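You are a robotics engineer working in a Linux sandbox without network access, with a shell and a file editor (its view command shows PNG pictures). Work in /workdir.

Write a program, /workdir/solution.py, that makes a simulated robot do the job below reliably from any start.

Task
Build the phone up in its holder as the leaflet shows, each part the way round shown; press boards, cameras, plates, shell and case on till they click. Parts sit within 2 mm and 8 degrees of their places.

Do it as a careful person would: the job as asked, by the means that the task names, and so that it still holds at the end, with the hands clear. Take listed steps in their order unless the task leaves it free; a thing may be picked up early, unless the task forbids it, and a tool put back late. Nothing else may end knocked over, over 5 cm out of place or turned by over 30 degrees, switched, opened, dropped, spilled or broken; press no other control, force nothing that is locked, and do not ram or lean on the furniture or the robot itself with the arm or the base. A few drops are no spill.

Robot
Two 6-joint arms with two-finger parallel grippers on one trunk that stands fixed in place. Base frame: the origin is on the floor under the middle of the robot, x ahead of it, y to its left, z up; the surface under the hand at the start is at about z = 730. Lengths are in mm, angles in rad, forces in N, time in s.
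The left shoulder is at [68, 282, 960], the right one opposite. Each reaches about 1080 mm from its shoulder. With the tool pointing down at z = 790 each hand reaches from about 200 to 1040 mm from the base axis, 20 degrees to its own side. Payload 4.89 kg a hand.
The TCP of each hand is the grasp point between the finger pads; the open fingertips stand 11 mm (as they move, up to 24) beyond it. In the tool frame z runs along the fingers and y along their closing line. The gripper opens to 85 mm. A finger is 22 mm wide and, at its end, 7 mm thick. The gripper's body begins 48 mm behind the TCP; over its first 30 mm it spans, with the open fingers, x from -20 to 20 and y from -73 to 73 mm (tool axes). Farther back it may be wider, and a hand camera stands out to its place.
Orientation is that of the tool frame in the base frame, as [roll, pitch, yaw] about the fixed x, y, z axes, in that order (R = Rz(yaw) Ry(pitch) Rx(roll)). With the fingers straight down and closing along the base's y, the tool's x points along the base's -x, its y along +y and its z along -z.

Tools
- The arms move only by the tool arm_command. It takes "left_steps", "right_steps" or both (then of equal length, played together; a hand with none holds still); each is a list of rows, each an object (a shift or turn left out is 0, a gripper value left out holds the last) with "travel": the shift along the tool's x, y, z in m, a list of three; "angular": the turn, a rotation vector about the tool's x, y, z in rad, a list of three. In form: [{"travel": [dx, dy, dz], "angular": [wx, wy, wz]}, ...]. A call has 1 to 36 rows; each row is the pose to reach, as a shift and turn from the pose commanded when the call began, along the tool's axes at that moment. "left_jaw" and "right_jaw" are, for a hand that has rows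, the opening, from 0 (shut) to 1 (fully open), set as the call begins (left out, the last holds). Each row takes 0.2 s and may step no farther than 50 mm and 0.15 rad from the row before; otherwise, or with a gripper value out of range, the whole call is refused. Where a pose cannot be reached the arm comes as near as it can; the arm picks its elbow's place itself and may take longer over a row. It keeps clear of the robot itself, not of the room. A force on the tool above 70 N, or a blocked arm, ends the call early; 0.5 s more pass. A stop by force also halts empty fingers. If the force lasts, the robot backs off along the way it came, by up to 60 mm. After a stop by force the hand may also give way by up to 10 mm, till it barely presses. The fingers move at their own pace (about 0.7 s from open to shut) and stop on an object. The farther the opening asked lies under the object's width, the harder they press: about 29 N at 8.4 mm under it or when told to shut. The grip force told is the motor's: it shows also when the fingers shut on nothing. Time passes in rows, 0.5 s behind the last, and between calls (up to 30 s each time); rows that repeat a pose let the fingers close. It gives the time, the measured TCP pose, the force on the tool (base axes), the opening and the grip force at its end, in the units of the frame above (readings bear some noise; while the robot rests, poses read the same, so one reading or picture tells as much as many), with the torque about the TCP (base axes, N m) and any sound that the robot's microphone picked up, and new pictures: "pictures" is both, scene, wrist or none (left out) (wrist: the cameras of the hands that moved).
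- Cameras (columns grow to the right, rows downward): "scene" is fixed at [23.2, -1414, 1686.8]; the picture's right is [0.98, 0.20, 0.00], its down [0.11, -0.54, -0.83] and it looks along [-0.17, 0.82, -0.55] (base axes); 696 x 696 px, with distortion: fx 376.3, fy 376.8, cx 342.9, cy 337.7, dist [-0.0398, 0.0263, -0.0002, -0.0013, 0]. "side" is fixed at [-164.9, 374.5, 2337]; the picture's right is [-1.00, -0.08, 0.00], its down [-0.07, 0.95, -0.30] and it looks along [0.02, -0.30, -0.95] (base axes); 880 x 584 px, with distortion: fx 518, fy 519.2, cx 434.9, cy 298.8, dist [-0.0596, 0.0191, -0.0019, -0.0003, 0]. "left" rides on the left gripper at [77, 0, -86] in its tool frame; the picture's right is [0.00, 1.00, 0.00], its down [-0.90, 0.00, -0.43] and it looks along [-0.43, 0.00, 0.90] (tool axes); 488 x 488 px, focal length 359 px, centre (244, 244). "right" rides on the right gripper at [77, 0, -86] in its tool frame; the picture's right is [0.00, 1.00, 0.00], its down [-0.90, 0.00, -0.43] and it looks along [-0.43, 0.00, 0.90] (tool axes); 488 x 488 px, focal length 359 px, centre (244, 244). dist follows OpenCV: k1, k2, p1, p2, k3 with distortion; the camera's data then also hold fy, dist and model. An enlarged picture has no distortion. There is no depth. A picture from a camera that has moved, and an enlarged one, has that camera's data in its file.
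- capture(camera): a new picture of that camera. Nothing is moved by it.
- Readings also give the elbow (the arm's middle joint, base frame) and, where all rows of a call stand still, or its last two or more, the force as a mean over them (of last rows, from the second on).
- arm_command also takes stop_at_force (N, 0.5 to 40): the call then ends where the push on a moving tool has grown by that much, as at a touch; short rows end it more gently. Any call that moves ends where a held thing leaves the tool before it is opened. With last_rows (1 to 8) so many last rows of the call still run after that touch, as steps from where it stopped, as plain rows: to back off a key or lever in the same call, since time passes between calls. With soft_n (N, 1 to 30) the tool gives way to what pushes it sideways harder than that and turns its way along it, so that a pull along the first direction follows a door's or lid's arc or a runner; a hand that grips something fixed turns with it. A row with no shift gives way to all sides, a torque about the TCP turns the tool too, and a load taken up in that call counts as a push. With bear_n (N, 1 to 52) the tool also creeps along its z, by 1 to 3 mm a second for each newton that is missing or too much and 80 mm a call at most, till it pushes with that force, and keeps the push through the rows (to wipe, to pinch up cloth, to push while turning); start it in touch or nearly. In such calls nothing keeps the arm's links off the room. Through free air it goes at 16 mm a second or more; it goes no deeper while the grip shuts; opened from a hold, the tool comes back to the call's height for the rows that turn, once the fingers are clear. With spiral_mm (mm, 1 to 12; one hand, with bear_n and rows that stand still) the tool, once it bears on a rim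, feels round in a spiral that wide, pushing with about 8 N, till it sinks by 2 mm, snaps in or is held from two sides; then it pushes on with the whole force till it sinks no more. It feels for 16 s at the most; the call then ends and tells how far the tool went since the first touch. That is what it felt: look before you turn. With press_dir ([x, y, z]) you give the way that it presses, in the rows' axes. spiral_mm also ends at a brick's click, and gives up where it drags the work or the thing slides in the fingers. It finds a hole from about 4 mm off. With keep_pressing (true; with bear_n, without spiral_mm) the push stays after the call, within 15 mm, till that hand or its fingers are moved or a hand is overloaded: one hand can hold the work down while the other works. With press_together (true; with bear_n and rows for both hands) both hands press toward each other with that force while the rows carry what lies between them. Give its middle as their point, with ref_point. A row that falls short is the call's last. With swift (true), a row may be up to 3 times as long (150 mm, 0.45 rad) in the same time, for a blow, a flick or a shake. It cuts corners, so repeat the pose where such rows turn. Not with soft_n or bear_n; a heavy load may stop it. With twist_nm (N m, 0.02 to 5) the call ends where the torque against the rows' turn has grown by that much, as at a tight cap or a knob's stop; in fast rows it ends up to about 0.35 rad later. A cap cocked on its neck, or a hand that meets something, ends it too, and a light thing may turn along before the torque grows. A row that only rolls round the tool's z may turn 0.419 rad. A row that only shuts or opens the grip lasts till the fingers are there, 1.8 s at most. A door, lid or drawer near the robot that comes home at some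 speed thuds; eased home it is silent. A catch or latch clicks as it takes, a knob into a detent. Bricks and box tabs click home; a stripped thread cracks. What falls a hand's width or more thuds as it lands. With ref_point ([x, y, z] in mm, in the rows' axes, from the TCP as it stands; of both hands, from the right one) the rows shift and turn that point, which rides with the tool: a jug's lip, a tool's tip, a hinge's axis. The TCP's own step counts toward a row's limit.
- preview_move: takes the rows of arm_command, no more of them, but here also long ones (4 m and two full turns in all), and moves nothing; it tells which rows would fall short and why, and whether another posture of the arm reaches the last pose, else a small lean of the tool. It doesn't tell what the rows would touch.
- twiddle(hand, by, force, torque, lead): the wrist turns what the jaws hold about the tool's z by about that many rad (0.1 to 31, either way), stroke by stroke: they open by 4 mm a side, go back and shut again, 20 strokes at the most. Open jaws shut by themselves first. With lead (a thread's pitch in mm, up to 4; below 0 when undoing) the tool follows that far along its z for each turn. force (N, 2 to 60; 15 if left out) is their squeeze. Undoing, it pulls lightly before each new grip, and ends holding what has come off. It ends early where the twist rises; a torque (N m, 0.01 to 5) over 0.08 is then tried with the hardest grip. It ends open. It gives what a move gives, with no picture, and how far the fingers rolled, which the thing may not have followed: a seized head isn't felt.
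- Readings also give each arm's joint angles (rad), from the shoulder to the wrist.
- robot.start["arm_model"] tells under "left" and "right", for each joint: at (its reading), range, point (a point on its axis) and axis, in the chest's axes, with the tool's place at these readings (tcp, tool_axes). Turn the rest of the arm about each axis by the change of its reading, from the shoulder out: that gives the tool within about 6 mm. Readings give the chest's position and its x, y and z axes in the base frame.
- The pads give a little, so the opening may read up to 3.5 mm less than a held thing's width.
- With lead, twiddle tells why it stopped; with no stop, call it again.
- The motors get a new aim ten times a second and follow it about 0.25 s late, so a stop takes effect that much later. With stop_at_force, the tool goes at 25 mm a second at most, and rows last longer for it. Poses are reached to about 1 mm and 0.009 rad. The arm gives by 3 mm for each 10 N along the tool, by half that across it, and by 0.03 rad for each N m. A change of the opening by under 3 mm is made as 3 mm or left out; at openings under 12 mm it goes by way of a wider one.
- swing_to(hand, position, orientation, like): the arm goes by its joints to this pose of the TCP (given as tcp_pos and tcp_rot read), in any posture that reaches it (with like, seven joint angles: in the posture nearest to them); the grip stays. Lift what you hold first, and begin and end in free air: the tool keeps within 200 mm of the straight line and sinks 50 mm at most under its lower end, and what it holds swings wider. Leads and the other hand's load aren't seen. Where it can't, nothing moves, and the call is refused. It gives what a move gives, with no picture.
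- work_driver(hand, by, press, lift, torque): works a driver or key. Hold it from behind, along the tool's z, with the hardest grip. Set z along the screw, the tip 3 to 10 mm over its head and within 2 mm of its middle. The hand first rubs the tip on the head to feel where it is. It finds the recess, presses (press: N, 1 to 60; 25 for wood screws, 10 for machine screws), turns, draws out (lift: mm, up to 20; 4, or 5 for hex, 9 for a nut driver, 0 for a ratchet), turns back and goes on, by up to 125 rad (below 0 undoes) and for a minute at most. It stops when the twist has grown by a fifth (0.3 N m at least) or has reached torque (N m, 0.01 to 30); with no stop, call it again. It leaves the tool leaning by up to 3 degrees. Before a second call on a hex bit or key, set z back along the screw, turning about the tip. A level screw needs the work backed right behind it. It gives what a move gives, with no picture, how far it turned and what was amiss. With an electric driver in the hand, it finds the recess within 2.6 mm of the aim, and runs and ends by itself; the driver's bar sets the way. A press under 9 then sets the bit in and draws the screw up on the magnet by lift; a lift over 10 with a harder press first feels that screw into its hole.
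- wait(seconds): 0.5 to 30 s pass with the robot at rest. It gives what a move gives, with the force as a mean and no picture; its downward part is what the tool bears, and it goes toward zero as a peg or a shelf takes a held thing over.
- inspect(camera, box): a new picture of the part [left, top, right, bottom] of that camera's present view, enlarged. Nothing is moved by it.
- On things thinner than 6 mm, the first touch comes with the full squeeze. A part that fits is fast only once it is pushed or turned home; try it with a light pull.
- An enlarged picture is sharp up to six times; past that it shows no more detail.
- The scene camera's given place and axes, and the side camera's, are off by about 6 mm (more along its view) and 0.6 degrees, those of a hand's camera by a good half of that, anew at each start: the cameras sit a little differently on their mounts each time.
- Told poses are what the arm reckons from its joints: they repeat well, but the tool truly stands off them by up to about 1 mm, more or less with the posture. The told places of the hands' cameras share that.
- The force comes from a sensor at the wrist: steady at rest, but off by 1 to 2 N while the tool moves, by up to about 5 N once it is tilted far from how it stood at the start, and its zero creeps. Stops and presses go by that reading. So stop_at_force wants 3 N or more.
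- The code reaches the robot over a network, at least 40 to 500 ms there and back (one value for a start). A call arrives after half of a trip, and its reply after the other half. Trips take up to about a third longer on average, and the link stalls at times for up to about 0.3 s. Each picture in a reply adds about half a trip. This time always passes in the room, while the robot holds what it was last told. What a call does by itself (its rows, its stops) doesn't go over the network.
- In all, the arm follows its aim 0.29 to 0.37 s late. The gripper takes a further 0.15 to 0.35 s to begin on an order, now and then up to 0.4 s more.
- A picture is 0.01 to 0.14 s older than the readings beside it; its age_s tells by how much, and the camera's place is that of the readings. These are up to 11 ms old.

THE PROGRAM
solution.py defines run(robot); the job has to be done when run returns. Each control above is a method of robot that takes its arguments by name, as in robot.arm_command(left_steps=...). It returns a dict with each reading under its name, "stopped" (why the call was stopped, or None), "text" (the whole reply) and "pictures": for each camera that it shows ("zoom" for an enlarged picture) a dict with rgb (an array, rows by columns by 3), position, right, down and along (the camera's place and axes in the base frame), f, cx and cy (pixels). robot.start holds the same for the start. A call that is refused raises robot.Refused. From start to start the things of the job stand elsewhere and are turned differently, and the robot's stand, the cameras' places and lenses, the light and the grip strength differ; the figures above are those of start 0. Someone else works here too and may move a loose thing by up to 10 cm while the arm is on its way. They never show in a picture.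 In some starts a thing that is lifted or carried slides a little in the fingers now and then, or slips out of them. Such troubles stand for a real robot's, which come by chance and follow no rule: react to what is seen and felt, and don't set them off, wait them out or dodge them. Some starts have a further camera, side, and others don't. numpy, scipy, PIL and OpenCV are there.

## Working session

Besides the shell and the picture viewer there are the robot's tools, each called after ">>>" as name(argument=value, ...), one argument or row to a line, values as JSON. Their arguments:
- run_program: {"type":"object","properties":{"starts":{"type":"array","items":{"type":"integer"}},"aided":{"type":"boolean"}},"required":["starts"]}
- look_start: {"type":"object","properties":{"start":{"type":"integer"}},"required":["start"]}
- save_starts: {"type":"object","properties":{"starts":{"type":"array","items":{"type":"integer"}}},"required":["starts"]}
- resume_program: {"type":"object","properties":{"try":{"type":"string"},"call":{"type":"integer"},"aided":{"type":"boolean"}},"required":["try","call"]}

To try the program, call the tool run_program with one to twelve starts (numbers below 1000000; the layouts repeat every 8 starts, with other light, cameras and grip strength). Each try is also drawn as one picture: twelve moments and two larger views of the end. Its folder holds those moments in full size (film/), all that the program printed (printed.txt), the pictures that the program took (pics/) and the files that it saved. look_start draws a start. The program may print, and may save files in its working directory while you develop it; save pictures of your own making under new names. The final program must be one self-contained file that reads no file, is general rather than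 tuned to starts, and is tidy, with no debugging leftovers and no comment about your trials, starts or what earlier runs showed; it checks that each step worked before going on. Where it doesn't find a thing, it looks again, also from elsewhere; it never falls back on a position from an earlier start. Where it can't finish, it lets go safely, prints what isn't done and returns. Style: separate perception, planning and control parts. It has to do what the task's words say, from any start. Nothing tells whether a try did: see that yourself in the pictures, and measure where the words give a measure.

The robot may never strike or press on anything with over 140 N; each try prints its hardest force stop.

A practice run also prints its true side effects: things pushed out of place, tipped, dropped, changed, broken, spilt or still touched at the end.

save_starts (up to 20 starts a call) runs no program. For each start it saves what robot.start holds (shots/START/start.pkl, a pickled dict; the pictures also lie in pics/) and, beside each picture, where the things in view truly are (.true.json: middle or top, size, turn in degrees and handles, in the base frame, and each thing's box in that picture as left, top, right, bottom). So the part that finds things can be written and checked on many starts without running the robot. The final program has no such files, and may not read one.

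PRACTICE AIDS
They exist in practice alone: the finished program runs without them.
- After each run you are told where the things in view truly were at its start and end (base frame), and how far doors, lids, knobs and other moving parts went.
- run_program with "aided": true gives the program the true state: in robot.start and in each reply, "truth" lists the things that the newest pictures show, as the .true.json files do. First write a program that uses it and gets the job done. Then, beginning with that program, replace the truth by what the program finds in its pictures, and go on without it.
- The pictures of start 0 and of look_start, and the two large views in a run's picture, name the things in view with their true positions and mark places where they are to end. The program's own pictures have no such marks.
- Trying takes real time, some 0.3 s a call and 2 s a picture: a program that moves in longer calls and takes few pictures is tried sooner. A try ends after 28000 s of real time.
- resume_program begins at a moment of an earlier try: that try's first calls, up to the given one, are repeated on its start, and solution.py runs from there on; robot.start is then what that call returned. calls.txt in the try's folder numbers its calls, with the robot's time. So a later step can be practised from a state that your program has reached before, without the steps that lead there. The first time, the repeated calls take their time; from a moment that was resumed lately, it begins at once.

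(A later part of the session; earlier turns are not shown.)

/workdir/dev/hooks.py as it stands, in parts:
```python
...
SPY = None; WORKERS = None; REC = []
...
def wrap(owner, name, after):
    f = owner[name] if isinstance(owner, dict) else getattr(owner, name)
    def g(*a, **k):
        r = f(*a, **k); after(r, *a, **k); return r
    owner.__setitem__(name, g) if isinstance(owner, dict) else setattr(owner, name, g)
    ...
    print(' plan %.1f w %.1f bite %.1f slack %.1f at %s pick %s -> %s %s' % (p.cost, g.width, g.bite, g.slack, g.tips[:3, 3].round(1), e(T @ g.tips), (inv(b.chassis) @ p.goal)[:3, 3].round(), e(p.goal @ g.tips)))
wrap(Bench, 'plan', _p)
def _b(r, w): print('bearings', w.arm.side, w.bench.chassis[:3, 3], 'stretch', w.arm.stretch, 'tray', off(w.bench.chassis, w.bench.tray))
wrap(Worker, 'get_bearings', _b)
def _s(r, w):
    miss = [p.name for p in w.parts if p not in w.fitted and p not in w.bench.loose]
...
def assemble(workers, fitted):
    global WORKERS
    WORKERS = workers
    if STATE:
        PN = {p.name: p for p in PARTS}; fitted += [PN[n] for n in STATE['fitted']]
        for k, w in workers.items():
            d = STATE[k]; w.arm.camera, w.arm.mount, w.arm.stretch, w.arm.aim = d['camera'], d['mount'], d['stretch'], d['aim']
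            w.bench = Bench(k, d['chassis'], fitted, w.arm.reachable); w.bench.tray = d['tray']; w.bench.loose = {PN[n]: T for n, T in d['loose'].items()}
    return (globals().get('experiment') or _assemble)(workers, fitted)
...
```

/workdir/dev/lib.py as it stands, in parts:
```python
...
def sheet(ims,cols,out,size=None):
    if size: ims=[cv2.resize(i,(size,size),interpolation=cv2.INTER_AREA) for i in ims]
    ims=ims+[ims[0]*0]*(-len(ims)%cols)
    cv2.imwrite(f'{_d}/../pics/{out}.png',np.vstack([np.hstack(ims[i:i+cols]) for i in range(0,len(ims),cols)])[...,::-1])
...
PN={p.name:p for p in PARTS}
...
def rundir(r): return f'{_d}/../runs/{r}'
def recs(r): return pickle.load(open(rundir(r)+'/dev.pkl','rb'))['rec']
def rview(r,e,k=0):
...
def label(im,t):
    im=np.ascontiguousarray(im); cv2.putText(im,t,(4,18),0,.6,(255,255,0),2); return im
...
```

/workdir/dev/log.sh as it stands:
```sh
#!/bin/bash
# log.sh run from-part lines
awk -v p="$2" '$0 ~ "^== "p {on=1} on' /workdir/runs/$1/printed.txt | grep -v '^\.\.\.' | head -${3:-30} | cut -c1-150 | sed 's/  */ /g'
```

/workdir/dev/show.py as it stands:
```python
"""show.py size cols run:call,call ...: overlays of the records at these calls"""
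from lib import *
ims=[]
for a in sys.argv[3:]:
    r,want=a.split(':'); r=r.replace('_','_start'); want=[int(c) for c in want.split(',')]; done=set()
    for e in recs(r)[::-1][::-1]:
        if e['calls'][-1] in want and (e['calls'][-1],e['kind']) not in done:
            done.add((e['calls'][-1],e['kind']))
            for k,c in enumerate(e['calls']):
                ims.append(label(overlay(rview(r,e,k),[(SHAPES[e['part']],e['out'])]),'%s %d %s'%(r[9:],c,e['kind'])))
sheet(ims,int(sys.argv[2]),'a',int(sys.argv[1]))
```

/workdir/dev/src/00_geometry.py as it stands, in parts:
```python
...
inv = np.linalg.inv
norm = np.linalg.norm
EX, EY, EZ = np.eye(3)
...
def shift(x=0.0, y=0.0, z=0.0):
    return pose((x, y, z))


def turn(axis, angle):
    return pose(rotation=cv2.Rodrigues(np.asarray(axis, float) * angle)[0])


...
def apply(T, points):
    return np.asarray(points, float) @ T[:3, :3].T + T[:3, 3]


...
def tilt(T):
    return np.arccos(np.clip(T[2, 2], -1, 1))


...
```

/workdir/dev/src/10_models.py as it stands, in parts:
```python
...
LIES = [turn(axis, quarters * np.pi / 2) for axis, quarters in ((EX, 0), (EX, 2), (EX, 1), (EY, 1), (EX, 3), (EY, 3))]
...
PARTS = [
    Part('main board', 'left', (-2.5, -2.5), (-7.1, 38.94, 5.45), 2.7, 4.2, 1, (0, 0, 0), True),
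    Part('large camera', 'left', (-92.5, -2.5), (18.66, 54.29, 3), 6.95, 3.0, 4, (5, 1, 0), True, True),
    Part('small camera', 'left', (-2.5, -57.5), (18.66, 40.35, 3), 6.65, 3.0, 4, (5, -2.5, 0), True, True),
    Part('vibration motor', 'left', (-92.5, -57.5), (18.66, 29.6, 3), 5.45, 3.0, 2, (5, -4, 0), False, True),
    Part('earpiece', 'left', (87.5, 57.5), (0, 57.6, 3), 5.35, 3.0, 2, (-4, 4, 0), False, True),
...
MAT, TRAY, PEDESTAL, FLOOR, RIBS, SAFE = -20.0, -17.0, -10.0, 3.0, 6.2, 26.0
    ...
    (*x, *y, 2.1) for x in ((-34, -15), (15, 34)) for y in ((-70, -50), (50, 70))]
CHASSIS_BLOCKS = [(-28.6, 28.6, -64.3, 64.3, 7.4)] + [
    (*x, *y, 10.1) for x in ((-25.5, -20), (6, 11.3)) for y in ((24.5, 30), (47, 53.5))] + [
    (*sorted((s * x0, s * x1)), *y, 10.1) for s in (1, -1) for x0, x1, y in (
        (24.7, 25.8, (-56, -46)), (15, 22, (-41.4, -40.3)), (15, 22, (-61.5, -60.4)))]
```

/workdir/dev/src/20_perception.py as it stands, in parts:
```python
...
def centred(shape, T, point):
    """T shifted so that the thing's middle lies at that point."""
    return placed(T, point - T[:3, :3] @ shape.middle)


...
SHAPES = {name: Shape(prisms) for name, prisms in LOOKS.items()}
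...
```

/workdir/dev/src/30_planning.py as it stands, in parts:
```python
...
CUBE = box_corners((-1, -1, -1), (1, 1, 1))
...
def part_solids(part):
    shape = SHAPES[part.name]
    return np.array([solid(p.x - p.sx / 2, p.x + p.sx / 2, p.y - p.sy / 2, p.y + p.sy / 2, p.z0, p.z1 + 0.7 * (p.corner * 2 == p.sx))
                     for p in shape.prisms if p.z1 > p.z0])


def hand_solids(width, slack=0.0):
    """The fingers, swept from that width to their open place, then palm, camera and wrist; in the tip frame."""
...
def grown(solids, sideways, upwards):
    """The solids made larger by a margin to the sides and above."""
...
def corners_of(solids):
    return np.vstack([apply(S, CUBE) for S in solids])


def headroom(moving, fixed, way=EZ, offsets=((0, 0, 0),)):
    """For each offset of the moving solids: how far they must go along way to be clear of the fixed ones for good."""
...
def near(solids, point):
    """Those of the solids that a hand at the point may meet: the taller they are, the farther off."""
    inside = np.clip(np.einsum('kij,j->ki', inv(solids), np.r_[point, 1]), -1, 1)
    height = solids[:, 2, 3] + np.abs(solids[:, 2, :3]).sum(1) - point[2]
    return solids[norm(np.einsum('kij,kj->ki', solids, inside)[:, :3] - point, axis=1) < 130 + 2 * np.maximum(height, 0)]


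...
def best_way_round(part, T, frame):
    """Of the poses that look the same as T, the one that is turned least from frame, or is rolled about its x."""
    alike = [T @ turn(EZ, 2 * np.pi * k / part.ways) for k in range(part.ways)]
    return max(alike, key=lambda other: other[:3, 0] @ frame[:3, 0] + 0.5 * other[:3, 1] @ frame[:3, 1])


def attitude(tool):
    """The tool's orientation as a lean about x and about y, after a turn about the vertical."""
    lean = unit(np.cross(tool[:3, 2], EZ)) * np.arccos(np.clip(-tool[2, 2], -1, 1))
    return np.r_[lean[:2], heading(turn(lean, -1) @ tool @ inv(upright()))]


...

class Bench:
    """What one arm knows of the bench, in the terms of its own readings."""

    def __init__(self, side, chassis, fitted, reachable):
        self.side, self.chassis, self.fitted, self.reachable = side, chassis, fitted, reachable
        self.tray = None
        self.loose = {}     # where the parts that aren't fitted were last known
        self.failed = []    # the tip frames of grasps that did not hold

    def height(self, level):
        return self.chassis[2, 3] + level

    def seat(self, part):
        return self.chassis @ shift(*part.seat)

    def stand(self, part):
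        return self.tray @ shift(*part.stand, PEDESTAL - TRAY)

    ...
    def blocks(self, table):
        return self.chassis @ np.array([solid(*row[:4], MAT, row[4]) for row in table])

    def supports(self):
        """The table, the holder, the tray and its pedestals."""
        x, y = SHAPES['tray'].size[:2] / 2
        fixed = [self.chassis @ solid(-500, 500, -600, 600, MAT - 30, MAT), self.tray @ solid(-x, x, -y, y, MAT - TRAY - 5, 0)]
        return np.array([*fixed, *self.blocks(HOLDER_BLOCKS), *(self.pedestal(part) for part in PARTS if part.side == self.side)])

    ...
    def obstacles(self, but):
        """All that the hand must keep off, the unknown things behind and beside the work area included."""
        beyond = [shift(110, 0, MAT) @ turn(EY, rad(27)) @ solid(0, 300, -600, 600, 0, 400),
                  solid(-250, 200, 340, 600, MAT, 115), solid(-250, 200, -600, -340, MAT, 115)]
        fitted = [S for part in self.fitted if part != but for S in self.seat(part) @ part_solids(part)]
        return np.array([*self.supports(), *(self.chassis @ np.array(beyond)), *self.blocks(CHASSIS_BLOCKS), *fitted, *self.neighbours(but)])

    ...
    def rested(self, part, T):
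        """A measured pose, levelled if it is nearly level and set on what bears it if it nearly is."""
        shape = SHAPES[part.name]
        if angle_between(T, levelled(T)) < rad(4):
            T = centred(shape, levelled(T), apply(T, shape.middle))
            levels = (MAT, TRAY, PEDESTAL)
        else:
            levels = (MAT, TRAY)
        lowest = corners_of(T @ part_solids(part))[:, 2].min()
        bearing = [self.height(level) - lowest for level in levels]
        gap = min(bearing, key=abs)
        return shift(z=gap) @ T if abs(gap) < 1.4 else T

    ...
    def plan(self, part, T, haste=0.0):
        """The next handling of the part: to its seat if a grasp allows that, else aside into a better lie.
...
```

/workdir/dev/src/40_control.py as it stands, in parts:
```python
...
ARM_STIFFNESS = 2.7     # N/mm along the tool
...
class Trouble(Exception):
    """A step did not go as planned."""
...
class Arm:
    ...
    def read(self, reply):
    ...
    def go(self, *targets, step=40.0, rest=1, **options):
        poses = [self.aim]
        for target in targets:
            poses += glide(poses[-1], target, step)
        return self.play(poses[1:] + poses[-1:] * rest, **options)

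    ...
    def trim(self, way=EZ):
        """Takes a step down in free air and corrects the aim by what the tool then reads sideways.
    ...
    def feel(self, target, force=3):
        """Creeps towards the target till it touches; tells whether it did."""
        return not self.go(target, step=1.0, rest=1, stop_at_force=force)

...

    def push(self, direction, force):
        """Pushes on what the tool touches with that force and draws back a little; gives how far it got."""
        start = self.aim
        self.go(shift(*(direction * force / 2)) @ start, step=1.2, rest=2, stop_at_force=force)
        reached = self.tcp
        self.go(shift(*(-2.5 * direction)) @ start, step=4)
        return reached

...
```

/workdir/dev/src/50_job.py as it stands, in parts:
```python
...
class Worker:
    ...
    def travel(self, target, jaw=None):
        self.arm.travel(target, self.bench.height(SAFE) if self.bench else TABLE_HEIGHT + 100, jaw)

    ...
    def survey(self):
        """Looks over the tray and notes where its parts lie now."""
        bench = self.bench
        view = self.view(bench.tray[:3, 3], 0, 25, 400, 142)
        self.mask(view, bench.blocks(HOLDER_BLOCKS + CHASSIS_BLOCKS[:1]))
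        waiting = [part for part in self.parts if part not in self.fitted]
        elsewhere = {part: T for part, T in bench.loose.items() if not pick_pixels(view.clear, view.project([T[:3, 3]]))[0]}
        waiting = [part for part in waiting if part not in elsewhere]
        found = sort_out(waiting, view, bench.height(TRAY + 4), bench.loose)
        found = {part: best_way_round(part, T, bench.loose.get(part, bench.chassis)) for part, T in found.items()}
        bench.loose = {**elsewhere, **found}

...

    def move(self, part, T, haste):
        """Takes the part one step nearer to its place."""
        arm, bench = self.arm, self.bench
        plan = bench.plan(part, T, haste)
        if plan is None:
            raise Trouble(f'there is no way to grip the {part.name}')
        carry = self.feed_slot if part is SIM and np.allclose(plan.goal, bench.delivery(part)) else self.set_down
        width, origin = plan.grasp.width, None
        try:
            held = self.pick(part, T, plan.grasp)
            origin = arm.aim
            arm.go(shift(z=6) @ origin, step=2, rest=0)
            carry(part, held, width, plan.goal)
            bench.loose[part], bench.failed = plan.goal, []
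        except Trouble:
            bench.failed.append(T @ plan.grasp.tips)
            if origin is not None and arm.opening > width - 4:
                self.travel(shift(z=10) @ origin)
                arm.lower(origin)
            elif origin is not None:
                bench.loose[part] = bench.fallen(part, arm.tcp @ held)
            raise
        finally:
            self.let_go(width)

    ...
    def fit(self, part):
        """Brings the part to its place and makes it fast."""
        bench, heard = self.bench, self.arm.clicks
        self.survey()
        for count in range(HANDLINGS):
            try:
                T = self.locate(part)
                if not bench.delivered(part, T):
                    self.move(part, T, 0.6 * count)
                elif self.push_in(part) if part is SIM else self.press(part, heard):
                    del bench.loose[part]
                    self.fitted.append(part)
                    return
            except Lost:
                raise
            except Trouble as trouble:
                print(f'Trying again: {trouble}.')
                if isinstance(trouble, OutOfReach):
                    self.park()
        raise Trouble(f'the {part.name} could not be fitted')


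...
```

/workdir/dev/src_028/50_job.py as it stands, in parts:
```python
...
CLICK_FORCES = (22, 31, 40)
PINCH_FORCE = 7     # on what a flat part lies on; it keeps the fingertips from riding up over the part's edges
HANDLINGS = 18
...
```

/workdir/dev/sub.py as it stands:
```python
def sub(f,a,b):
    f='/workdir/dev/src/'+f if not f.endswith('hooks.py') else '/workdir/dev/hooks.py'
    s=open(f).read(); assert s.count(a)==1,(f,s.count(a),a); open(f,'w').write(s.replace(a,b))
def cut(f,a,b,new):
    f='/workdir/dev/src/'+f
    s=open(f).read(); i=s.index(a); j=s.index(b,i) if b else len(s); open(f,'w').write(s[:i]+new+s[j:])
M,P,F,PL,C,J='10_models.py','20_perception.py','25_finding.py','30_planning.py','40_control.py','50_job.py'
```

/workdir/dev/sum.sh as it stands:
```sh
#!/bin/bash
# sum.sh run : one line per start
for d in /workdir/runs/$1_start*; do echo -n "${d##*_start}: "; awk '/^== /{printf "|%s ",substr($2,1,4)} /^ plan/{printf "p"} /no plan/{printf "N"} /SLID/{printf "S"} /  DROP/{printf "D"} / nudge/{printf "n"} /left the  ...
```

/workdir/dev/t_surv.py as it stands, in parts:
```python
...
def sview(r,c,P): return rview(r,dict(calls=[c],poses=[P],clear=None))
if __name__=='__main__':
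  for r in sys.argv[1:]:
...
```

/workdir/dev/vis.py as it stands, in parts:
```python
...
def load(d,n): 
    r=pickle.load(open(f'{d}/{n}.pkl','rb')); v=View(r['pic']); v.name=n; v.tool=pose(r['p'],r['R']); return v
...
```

```bash
mkdir -p /workdir/dev/src_031 && cp /workdir/dev/src/* /workdir/dev/src_031/ && cd /workdir/dev
cat > t_mc.py <<'E'
from lib import *
def bench_at(run, name):
    st = pickle.load(open(rundir(run) + '/dev.pkl', 'rb'))['states']; part = PN[name]
    calls = sorted(st); k = next(i for i, c in enumerate(calls) if len(st[c]['fitted']) == PARTS.index(part))
    s = st[calls[k]]; d = s[part.side]
    b = Bench(part.side, d['chassis'], [PN[n] for n in s['fitted']], lambda T: True); b.tray = d['tray']
    loose = d['loose'] or st[calls[k + 1]][part.side]['loose']
    b.loose = {PN[n]: T for n, T in loose.items()}
    return b
def sample(b, part, rng, region):
    shape = SHAPES[part.name]; S = part_solids(part)
    O = np.array([*b.supports(), *b.blocks(CHASSIS_BLOCKS), *[X for p, T in b.loose.items() if p != part for X in T @ part_solids(p)]])
    while True:
        lie = LIES[rng.choice([0, 0, 1, 2, 3, 4, 5] if part.tumbles else [0, 0, 0, 1] if shape.radius < 30 else [0])]
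        a, c = b.stand(part)[:3, 3], b.seat(part)[:3, 3]; p = a + rng.uniform(0, 1) * (c - a) + rng.normal(0, 15, 3)
        T = centred(shape, turn(EZ, rng.uniform(0, 7)) @ lie, p)
        low = corners_of(T @ S)[:, 2].min()
        for level in (MAT, TRAY):
            G = shift(z=b.height(level) - low) @ T
            if headroom(shift(z=0.3) @ G @ S, O)[0] <= 0 or not touching(shift(z=0.3) @ G @ S, O):
                if level == MAT or np.all(np.abs(apply(inv(b.tray), p)[:2]) < SHAPES['tray'].size[:2] / 2): return G
def touching(A, B):
    return any(headroom(A, B[k:k + 1], EZ)[0] > 0 and headroom(A, B[k:k + 1], -EZ)[0] > 0 for k in range(len(B)))
if __name__ == '__main__':
    rng = np.random.default_rng(int(sys.argv[1])); bad = []
    for name in sys.argv[3:] or [p.name for p in PARTS if SHAPES[p.name].radius < 30]:
        part = PN[name]; res = []; t0 = time.time()
        for k in range(int(sys.argv[2])):
            run = '031_start%d' % rng.choice([40, 41, 42, 43, 44, 45, 47]); b = bench_at(run, name); T0 = T = sample(b, part, rng, None)
            T = best_way_round(part, T, b.chassis); b.loose[part] = T
            p = b.plan(part, T); res.append('N' if p is None else '.' if p.cost < 11 else 'h')
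            if p is None: bad.append((run, name, T))
        print(name.ljust(16), ''.join(res), '%.0fs' % (time.time() - t0), flush=True)
    pickle.dump(bad, open('bad%s.pkl' % sys.argv[1], 'wb'))
E
(timeout 550 python3 t_mc.py 1 40 'main board' 'large camera' 'small camera' 'vibration motor' earpiece > /tmp/mc1.txt 2>&1 & timeout 550 python3 t_mc.py 2 40 'charging board' loudspeaker 'board shield' 'antenna plate' 'SIM carrier' > /tmp/mc2.txt 2>&1; wait); cat /tmp/mc1.txt /tmp/mc2.txt
```

```text
main board       hhh.h.h.h.Nhhhh.hhhhhhhhh..hhhhhhh.hhhhh 92s
large camera     .h..h.h...........hh.........h.......... 28s
small camera     .hh...........h.......hh........h....h.. 75s
vibration motor  ...h.h.Nhh.hh....h.........h..h......h.. 59s
earpiece         .....h..h..h........................h... 53s
charging board   .hhhhh.hhhhhhhhh..hhhhhhhhN.hhh..hhhhhhh 121s
loudspeaker      ..................................h..... 40s
board shield     hhhhhhhhh.hhhhhhhhhhhhhh.hhhhhhhhhhhhhhh 104s
antenna plate    hhhhhhhhhhhhhhhhhhhhhhhhhhhhhhhhhhhhhhhh 81s
SIM carrier      hhhhhhhhhhhhhhhhhhhhhhhhhhNhhhhhhhhhhhhh 39s
```

```bash
cd /workdir && bash dev/sum.sh 031; bash dev/log.sh 031_start40 SIM 50; bash dev/log.sh 031_start45 SIM 32
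```

```text
40: |main p(2.2)*|larg p*|smal p*|vibr p.|earp p.|char pp*|loud p.|batt p.|boar pp*|ante p*|rear p.*|SIM p!p!p>14>-1|bump p!p.* [610,63]
41: |main pp*|larg p*|smal p*|vibr p.|earp p.|char pp*|loud p.|batt p.|boar pSp*|ante p*|rear p.*|SIM pp>13>-1|bump p.* [602,66]
42: |main pp*|larg p*|smal p*|vibr p.|earp p.|char p*|loud p.|batt p.|boar p...pp*|ante p*|rear p.*|SIM pp>-1|bump p.* [620,62]
43: |main p*|larg p*|smal p*|vibr p.|earp p.|char pp*|loud pSp.|batt p.|boar pp*|ante p*|rear pL!p!p!pp.*|SIM pp>14>-1|bump p.* [687,70]
44: |main p*|larg p*|smal p*|vibr p.|earp p.|char pp*|loud pp.|batt p.|boar pp*|ante pp*|rear p.*|SIM pp>-1|bump p.* [636,61]
45: |main pp*|larg p*|smal p*|vibr p.|earp pp.|char p*|loud p.|batt p.|boar pp*|ante p*|rear p.*|SIM p!p!p>14>-1|bump p.* [616,62]
46: |main p*|larg p*|smal p*|vibr p.|earp pL!N!N!N!N!N!N!N!N!N!N!N!N!N!N!N!N!N!
   Stopped: the earpiece could not be fitted. Not done: earpiece, charging board, loudspeaker, battery, board shield, antenna plate, rear shell, SIM carrier, bumper case. [321,83]
47: |main p*|larg p*|smal p*|vibr p.|earp pp.|char pp*|loud p.|batt p.|boar pp*|ante p*|rear p.*|SIM pp>-0|bump p.* [611,62]
== SIM carrier (call 479, cpu 55)
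 #488 measure 0.78/0.78/0.89 [ 49. -250.3 -10.3] [0. 0. 0.1]
 plan 3.3 w 14.3 bite 4.0 slack 2.5 at [-8.4 0. -1.7] pick 0/-12 -> [-32. 39. 3.] 0/-12
 #491 follow 0.69/0.91 [-0.31 -0.02 0.01] [0.1 0.7 0. ] open 19.1
 #496 gripped 0.67/0.86 [1.12 0.09 0.1 ] [ 8.2 -0.3 1.1] open 14.7
 #496 T: tcp-aim [0.32 0.03 0.09] F [-1. 0.6 1.1] open 14.7 
Trying again: the SIM carrier lies askew between the fingers.
 #505 measure 0.74/0.74/0.91 [ 49. -250.1 -10.4] [-0. 0. 0.3]
 plan 4.1 w 14.3 bite 2.2 slack 2.5 at [-9.1 0. -0.4] pick 1/0 -> [-32. 39. 3.] 0/0
 #508 follow 0.70/0.91 [-0.41 0.27 0.09] [ 0.1 -0.1 0.1] open 20.0
 #512 T: tcp-aim [ 0.63 -0.14 2.11] F [-0.5 -0.2 5.2] open 5.5 
Trying again: the fingers did not close on the SIM carrier.
 #521 measure 0.74/0.74/0.91 [ 49.4 -249.1 -10.1] [-0. 0. 0.4]
 plan 5.4 w 14.3 bite 4.9 slack 1.7 at [-8.4 0. -2.3] pick 1/-20 -> [-32. 39. 3.] 0/-20
 #524 follow 0.79/0.85 [-0.14 -0.26 0.02] [-0.2 0.8 -0.1] open 17.7
 #529 gripped 0.58/0.90 [0.75 0.01 0.16] [-1.2 0. -0.2] open 14.5
 #532 in_hand 0.87 open 14.5
 #537 in_hand 0.87 open 14.5
 try 0 0 [-11.01 0.31 0.58 -0.01 -0. -0. ]
 got [ 0.08 -0.13 -0.32 -0.01 -0. -0. ] [-2.2 0.9 0.8]
 #546 in_place 0.84/0.84/0.60 [-0.61 -0.13 0.02] [ 0. -5. 0.2]
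 pushed 13.63425756171728 [ 0.3 -0.3 0.3]
 pushed -1.4667644357396068 [-5.9 -0.1 1.7]
== bumper case (call 554, cpu 60)
 #560 measure 0.92/0.91/0.83 [ -45.2 -211.6 -9.5] [ 0. -0. -5.6]
 plan 0.6 w 61.0 bite 7.5 slack 2.5 at [0. 0. 3.1] pick 85/0 -> [0. 0. 3.] 90/0
 #563 follow 0.95/0.82 [ 0.53 -0.14 0.15] [ 0.4 -0.2 -0. ] open 66.5
 #565 T: tcp-aim [-0.43 -0.1 1.61] F [-0.2 -0.4 0.6] open 66.5 
Trying again: the fingers met something beside the bumper case.
 #574 measure 0.92/0.88/0.83 [ -45.2 -211.3 -9.6] [ 0. -0. -5.6]
 plan 0.6 w 61.0 bite 7.5 slack 2.5 at [ 0. -0. 3.1] pick -95/0 -> [0. 0. 3.] -90/0
 #577 follow 0.96/0.75 [ 0.15 -0.07 0.09] [ 0. -0.2 0. ] open 66.5
 #582 gripped 0.89/0.80 [-0.07 -0.01 0.27] [-0.1 0.2 0.1] open 60.7
 #585 in_hand 0.97 open 60.7
 drop 0.0 left 2.4 [-0.1 -0.4 0.5] [0.03 0. 2.37]
 #598 in_place 0.94/0.94/0.85 [-0.06 -0.29 1.02] [ 0. -0.1 0.1]
 touch 1.40 0
 press 22 1.30 0
 touch 1.50 0
 #605 heard: snap
 press 31 0.30 1
end call 610 cpu 63
 
== SIM carrier (call 501, cpu 55)
 #510 measure 0.74/0.74/0.85 [ 50.3 -250.1 -10.5] [0. 0. 0.1]
 plan 3.3 w 14.3 bite 4.0 slack 2.5 at [-8.4 0. -1.7] pick 0/-12 -> [-32. 39. 3.] -0/-12
 #513 follow 0.70/0.84 [-0.04 -0.09 0.08] [ 0.1 -0.1 -0.1] open 19.5
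 #518 gripped 0.66/0.81 [ 0.48 -0.07 0.31] [-6.7 -0.1 -0.7] open 14.7
 #518 T: tcp-aim [-0.43 0.05 0.15] F [-0.5 -1.3 0. ] open 14.7 
Trying again: the SIM carrier lies askew between the fingers.
 #527 measure 0.72/0.72/0.84 [ 49.9 -250.3 -10. ] [-0. -0. 0.4]
 plan 3.7 w 14.3 bite 4.0 slack 2.5 at [-14. 0. -2.2] pick 0/0 -> [-32. 39. 3.] -0/0
 #530 follow 0.67/0.82 [0.22 0.16 0.09] [ 0.2 -0. -0. ] open 19.5
 #535 gripped 0.68/0.84 [0.6 0.16 0.55] [ 8.9 -0.3 0.3] open 14.5
 #535 T: tcp-aim [-0.24 0.38 0.06] F [-1.2 -0.8 0. ] open 14.5 
Trying again: the SIM carrier lies askew between the fingers.
 #544 measure 0.71/0.71/0.86 [ 49.8 -249.7 -9.8] [-0. -0. 0.9]
 plan 4.2 w 14.3 bite 4.9 slack 2.5 at [-8.4 0. -2.3] pick 1/-20 -> [-32. 39. 3.] -0/-20
 #547 follow 0.70/0.76 [0.08 0.04 0.09] [-0.1 0.8 -0. ] open 19.5
 #552 gripped 0.58/0.78 [ 0.22 0.05 -0.01] [-0.2 0.2 -0.4] open 14.5
 #555 in_hand 0.92 open 14.5
 #560 in_hand 0.94 open 14.5
 try 0 0 [-10.73 -0.43 -0.24 -0. -0. -0. ]
 got [-0.03 -0.23 0.06 -0. -0. -0. ] [-1.1 -1.5 0. ]
 #569 in_place 0.83/0.83/0.63 [-0.65 -0.18 0.46] [ 0. -5. 0.3]
 pushed 14.23900550689917 [-0.5 -1.2 -0.9]
 pushed -1.1609758665343672 [-8. -0.8 1.6]
== bumper case (call 576, cpu 60)
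 #584 measure 0.91/0.86/0.70 [ -45.3 -200.1 -9.4] [ 0. -0. -0.]
 plan 0.6 w 61.0 bite 7.5 slack 2.5 at [0. 0. 3.1] pick 90/0 -> [0. 0. 3.] 90/0
 #587 follow 0.93/0.78 [0.4 0.02 0.2 ] [ 0.3 -0.2 -0. ] open 66.4
 #592 gripped 0.86/0.76 [ 0.14 -0.39 0.72] [ 0.4 -1.5 -0.2] open 60.9
 #595 in_hand 0.96 open 60.9
 drop 0.0 left 1.5 [-0.5 -1.5 1.9] [0.62 0.11 1.53]
 #606 in_place 0.96/0.97/0.82 [0.21 0. 1.27] [0.1 0. 0.2]
```

```bash
cd /workdir && python3 dev/show.py 500 3 031_40:496,529 031_45:518,535,552 031_42:$(grep -A12 '^== SIM' runs/031_start42/printed.txt | grep gripped | head -1 | sed 's/ #\([0-9]*\).*/\1/')
```

```text
(no output)
```

View /workdir/pics/a.png

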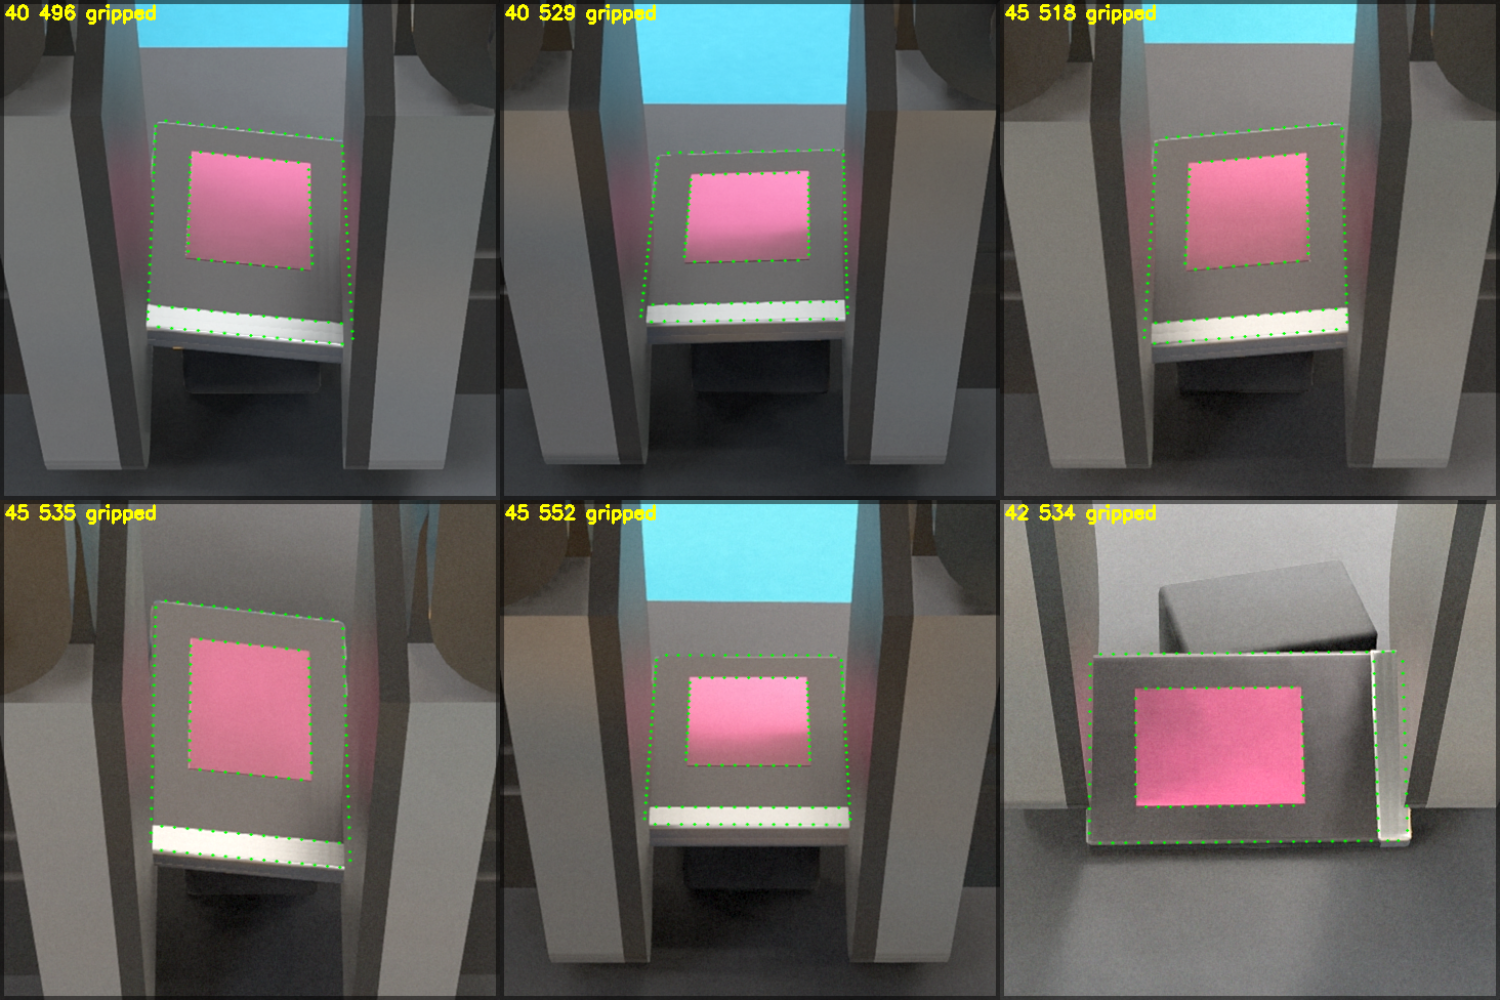

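```bash
cd /workdir && for s in 40 41 42 43 44 45 47; do awk '/^== /{p=$2} /gripped/&&(p=="SIM"||p=="board"||p=="antenna"){printf "%s %s %s\n", "'$s'", p, $0}' runs/031_start$s/printed.txt; done | sed 's/  */ /g' | awk '{print $1,$2,$3,$5,$(NF-4),$(NF-3),$(NF-2),$NF}' | column -c 200; bash dev/log.sh 031_start42 'board sh' 32; bash dev/log.sh 031_start43 rear 40
```

```text
== board shield (call 345, cpu 42)
 #351 measure 0.88/0.88/0.91 [ 39.5 194.9 -10. ] [ 0. -0. -0.]
 plan 3.8 w 26.1 bite 2.9 slack 2.5 at [ 0. 0. -1.9] pick -0/0 -> [-7. 39. 9.] -0/0
 #354 follow 0.93/0.81 [0.37 0.1 0.13] [ 0.1 -0.5 0. ] open 30.8
 #359 gripped 0.69/0.76 [0.18 0.07 0.16] [ 4. -1. -0.2] open 25.9
 #362 in_hand 0.96 open 25.9
 drop 3.6 left -0.3 [ 0.1 -0.1 0.3] [-0.14 -0.13 3.3 ]
 #373 in_place 0.61/0.61/0.77 [-0.25 0.87 0.09] [-0.1 -0.5 -1.3]
 touch 1.40 0
 press 22 1.20 0
 touch 1.30 0
 press 31 1.10 0
 touch 1.20 0
 press 40 1.10 0
 touch 1.30 0
 #390 measure 0.87/0.87/0.89 seat [5.54 0.65 0.75] [-0.1 -3.2 -1.6]
 plan 10.9 w 26.1 bite 1.2 slack 2.5 at [-10.5 0. 3.6] pick -2/20 -> [-139. 255. -10.] -0/20
 #393 follow 0.89/0.90 [ 0.18 -0.08 0.01] [ 0.1 -3. -0. ] open 30.8
 #400 gripped 0.80/0.81 [-0.25 -0.13 0.13] [ 0.4 -3.8 -0.2] open 25.9
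 #403 in_hand 0.97 open 25.9
 drop 0.0 left 0.1 [-0.4 0.2 2.1] [0.96 0.14 0.09]
 #415 measure 0.90/0.90/0.89 [-138.7 255.2 -9.9] [-0. -0. -0.1]
 plan 3.8 w 26.1 bite 2.9 slack 2.5 at [ 0. 0. -1.9] pick -0/0 -> [-7. 39. 9.] -0/0
 #418 follow 0.94/0.76 [ 0.18 -0.11 0.09] [ 0. -0.5 -0. ] open 31.2
 #423 gripped 0.75/0.69 [ 0.05 -0.01 0.23] [-0.8 -0.6 -0. ] open 25.9
 #426 in_hand 0.96 open 25.9
 drop 3.9 left -0.2 [-0.5 -0.2 1.7] [0.16 0.2 3.73]
 #437 in_place 0.90/0.90/0.88 [-0.1 -0.67 1.18] [-0.1 -0.2 0.1]
 touch 1.50 0
 #441 heard: snap
 press 22 0.00 1
== antenna plate (call 442, cpu 53)
== rear shell (call 470, cpu 54)
 #477 measure 0.91/0.89/0.87 [-140.5 -199.7 -9.8] [ 0. -0. -0.1]
 plan 0.7 w 57.2 bite 3.6 slack 2.5 at [ 0. -0. 1.9] pick -90/0 -> [ 0. -0. 6.] -90/0
 #480 follow 0.89/0.77 [-0.04 0.19 0.26] [-0.4 -0.1 -0.1] open 62.4
 #485 gripped 0.87/0.82 [0.01 0.04 0.53] [-0.2 -0.4 -0. ] open 56.8
 #487 stopped in row 12 (right hand): the held thing left the tool; the commanded pose is now the measured one
 #487 T: tcp-aim [0. 0. 0.] F [-1.3 -0.3 0. ] open 51.6 stopped in row 12 (right hand): the held thing left the tool
Trying again: the right arm was stopped in row 12 (right hand): the held thing left the tool.
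 #495 measure 0.24/0.12/0.58 [ -81.4 -115.7 1.4] [ 8.4 -10.3 -2.8]
 #503 measure 0.86/0.90/0.85 [ -80. -135.7 -6.2] [ -2.3 -22. -8.7]
 plan 5.0 w 57.2 bite 2.2 slack 1.7 at [0. 0. 3.4] pick 81/22 -> [-140. -200. -10.] 90/0
 #506 follow 0.89/0.85 [-0.06 0.03 -0.15] [ 0.1 -0.2 0. ] open 60.4
 #510 T: tcp-aim [-0.43 0.04 -0.37] F [ 1.1 0.4 -0.5] open 51.6 
Trying again: the fingers did not close on the rear shell.
 #519 measure 0.86/0.92/0.85 [ -74.9 -136. -5.3] [ -3.2 -23.1 -9.2]
 plan 4.1 w 57.2 bite 2.6 slack 1.7 at [ 0. -0. 3.] pick -99/-23 -> [-140. -200. -10.] -90/0
 #522 follow 0.85/0.70 [-0.43 0.19 -0.16] [-0. -0.2 0.1] open 60.4
 #526 T: tcp-aim [-0.03 0.08 0.28] F [ 1.2 1.4 -0.6] open 49.6 
Trying again: the fingers did not close on the rear shell.
 #535 measure 0.87/0.92/0.87 [ -71.1 -136.4 -5. ] [ -4.4 -23.2 -10.2]
 plan 12.1 w 57.2 bite 0.5 slack 2.5 at [0. 7. 8.9] pick 84/-29 -> [-140. -200. -10.] 90/-20
 #538 follow 0.82/0.82 [0.53 0.06 0.29] [ 0.8 -0.5 -0.1] open 62.4
 #544 gripped 0.89/0.79 [-0.12 -0.27 0.59] [ 0.7 0.2 -0. ] open 57.2
 #547 in_hand 0.93 open 57.2
 drop 0.0 left 0.0 [-0.7 0.1 1. ] [ 0.8 -0.27 0.05]
 #558 measure 0.93/0.92/0.85 [-138.8 -199.8 -9.8] [ 0. -0. -0.1]
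 plan 0.7 w 57.2 bite 3.6 slack 2.5 at [ 0. -0. 1.9] pick -90/0 -> [ 0. -0. 6.] -90/0
 #561 follow 0.91/0.78 [0.06 0.33 0.22] [-0.3 -0.1 0.1] open 62.4
 #566 gripped 0.87/0.81 [ 0.11 -0.11 0.56] [-0.2 -0.8 0.1] open 56.8
 #569 in_hand 0.90 open 56.8
 drop 0.8 left 0.9 [-0.7 -0.1 0.8] [ 0.17 -0.14 1.66]
 #580 in_place 0.92/0.87/0.89 [ 0.08 -0.22 1. ] [ 0.1 -1.6 0.1]
 touch 1.70 0
 press 22 0.80 0
 touch 1.60 0
 #587 heard: snap
 press 31 0.40 1
== SIM carrier (call 588, cpu 64)
 #595 measure 0.74/0.74/0.85 [ 50.6 -238.4 -12.7] [-28.2 2.8 -8.2]
 plan 4.0 w 22.9 bite 4.1 slack 1.7 at [ 0. -3.5 -1.7] pick -98/-16 -> [ 50. -250. -10.] -90/12bash: column: command not found
```

```bash
cd /workdir/dev && cat > /tmp/e.py <<'E'
import sys; sys.path.insert(0,'/workdir/dev')
from sub import *
sub(M, """CHASSIS_BLOCKS = [(-28.6, 28.6, -64.3, 64.3, 7.4)] + [
""", """CHASSIS_BLOCKS = [(-28.6, 28.6, -64.3, 64.3, FLOOR), (-28.6, 28.6, 23.7, 64.3, 7.4), (-28.6, 28.6, -64.3, -39.1, 7.4),
                  (-28.6, -25.4, -40, 24, 7.4), (25.4, 28.6, -40, 24, 7.4)] + [
""")
s=open('/workdir/dev/src/50_job.py').read().replace('CHASSIS_BLOCKS[:1]','CHASSIS_BLOCKS'); open('/workdir/dev/src/50_job.py','w').write(s)
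sub(PL, """            levels = (MAT, TRAY, PEDESTAL)
""", """            levels = (MAT, TRAY, PEDESTAL, FLOOR)
""")
sub(PL, """class Bench:
""", '''def plan_drag(part, T, obstacles, skip):
    """How the shut fingers can draw a hemmed-in part into the open: their tip frame and the shift, or None.

    So many of the best ways are skipped.
    """
    solids, middle = T @ part_solids(part), apply(T, SHAPES[part.name].middle)
    here, paths = near(obstacles, middle), []
    for sixteenth, length in product(range(16), (8, 16, 30)):
        path = np.linspace(0, length, 7)[:, None] * turn(EZ, sixteenth * np.pi / 8)[:3, 0]
        blocked = np.mean(headroom(solids, here, EZ, path[1:]) > 1)
        cramped = np.mean([headroom(grown(solids[:1], room, 0), here, EZ, path[-1:])[0] > 1 for room in (2, 5, 9, 13, 18)])
        if blocked < 0.6:
            paths.append((2 * blocked + cramped + length / 200, path))
    spots = np.array(list(product(range(-16, 17, 2), range(-16, 17, 2), [0])), float)
    for _, path in sorted(paths, key=lambda option: option[0])[skip:]:
        best = (np.inf, None)
        for tips in (placed(upright(yaw), middle) for yaw in (0, 30, -30, 60, -60, 90)):
            hand = tips @ hand_solids(0)
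            contact = headroom(hand[::2][:2], grown(solids, -1.5, 0), EZ, spots)
            free = np.max([headroom(hand, grown(here, 0.8, 0.3), EZ, spots + step) for step in path], 0) < contact
            cost = np.where(free, norm(spots, axis=1), np.inf)
            k = cost.argmin()
            best = min(best, (cost[k], shift(*spots[k, :2], contact[k]) @ tips), key=lambda option: option[0])
        if best[1] is not None:
            return best[1], path[-1]
    return None


class Bench:
''')
sub(C, """    def push(self, direction, force):""", '''    def drag(self, target, pull):
        """Bears on what lies at about the target and draws it along by pull; gives how far it went."""
        if not self.feel(shift(z=-2) @ target):
            return np.zeros(3)
        bearing = shift(z=-DRAG_FORCE / ARM_STIFFNESS) @ self.aim
        self.go(bearing, step=3)
        self.go(shift(*pull) @ bearing, step=3, stop_at_force=3 * DRAG_FORCE)
        return self.aim[:3, 3] - bearing[:3, 3]

    def push(self, direction, force):''')
sub(C, """PINCH_FORCE = 7 """, """DRAG_FORCE = 4
PINCH_FORCE = 7 """)
sub(J, """    def move(self, part, T, haste):
        \"\"\"Takes the part one step nearer to its place.\"\"\"
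        arm, bench = self.arm, self.bench
        plan = bench.plan(part, T, haste)
        if plan is None:
            raise Trouble(f'there is no way to grip the {part.name}')
""", '''    def free(self, part, T, skip):
        """Draws a part that can't be gripped into the open."""
        arm, bench = self.arm, self.bench
        plan = plan_drag(part, T, bench.obstacles(part), skip)
        if plan is None:
            raise Trouble(f'there is no way to get at the {part.name}')
        target = plan[0] @ inv(arm.tips(0))
        self.travel(shift(z=9) @ target, 0)
        arm.trim()
        bench.loose[part] = shift(*arm.drag(target, plan[1])) @ T
        arm.go(shift(z=8) @ arm.aim, step=2.7, rest=0)

    def move(self, part, T, plan):
        """Takes the part one step nearer to its place."""
        arm, bench = self.arm, self.bench
''')
sub(J, """                    self.move(part, T, 0.6 * count)
""", """                    plan = bench.plan(part, T, 0.6 * count)
                    self.move(part, T, plan) if plan else self.free(part, T, count % 3)
""")
sub('hooks.py', """wrap(Bench, 'plan', _p)
""", """wrap(Bench, 'plan', _p)
wrap(globals(), 'plan_drag', lambda r, part, T, *a: print(' nudge', r and ((r[0][:3, 3] - apply(T, SHAPES[part.name].middle)).round(1), round(np.degrees(attitude(r[0])[2])), r[1].round(1))))
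wrap(Arm, 'drag', lambda r, arm, *a: print(' #%d dragged' % SPY.n, r, 'F', arm.force))
""")
sub('hooks.py', """d['stretch'], d['aim']
""", """d['stretch'], d['aim'] if norm(d['aim'][:3, 3] - w.arm.tcp[:3, 3]) < 3 else w.arm.tcp
""")
E
python3 /tmp/e.py && cat > t_drag.py <<'E'
from t_mc import *
bad = sum((pickle.load(open(f, 'rb')) for f in glob.glob('bad*.pkl')), [])
e = [e for e in recs('031_start46') if e['calls'][-1] == 223][0]
bad.append(('031_start46', 'earpiece', e['out']))
for run, name, T in bad:
    b = bench_at(run, name); part = PN[name]; T = b.rested(part, T); t0 = time.time(); out = []
    for k in range(4):
        b.loose[part] = T; p = b.plan(part, T)
        if p: out.append('plan %.1f' % p.cost); break
        d = plan_drag(part, T, b.obstacles(part), 0)
        if d is None: out.append('NONE'); break
        out.append('drag at %s by %s' % ((d[0][:3, 3] - apply(T, SHAPES[name].middle)).round(1), d[1].round())); T = shift(*d[1]) @ T
    print(name, (inv(b.chassis) @ T)[:3, 3].round(), out, '%.1fs' % (time.time() - t0))
E
python3 t_drag.py
```

```text
main board [-26. 166. -17.] ['NONE'] 5.1s
vibration motor [-58.  52. -16.] ['drag at [-10.    0.    3.6] by [-28.  11.   0.]', 'plan 20.0'] 5.4s
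charging board [ 68.  71. -20.] ['drag at [0.  0.  2.1] by [ 28. -11.   0.]', 'plan 11.6'] 9.6s
SIM carrier [  24. -121.  -15.] ['drag at [6.  0.  0.9] by [21. 21.  0.]', 'plan 11.2'] 1.7s
earpiece [-15. 233. -13.] ['drag at [ 0.  -6.   3.6] by [ 28. -11.   0.]', 'plan 12.1'] 2.3s/workdir/dev/src/30_planning.py:215: RuntimeWarning: invalid value encountered in matmul
  best = min(best, (cost[k], shift(*spots[k, :2], contact[k]) @ tips), key=lambda option: option[0])
```

```bash
cd /workdir/dev && cat > vis2.py <<'E'
from t_mc import *
def topview(b, part, T, extra=(), s=5, R=60):
    c = T[:3, 3]; im = np.full((2 * R * s, 2 * R * s, 3), 255, np.uint8)
    def draw(S, col):
        p = apply(S, CUBE)[:, :2] - c[:2]; cv2.polylines(im, [cv2.convexHull(np.round(np.c_[R - p[:, 1], R - p[:, 0]] * s).astype(np.int32))], True, col, 1)
    for S in b.obstacles(part): draw(S, (0, 0, 0))
    for S in T @ part_solids(part): draw(S, (255, 0, 0))
    for S in extra: draw(S, (0, 0, 255))
    return im
if __name__ == '__main__':
    ims = []
    for run, name, T in sum((pickle.load(open(f, 'rb')) for f in sorted(glob.glob('bad*.pkl'))), []):
        b = bench_at(run, name); ims.append(label(topview(b, PN[name], T), name + ' %.0f' % np.degrees(tilt(T))))
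    sheet(ims, 4, 'a', 400)
E
python3 vis2.py
```

```text
(no output)
```

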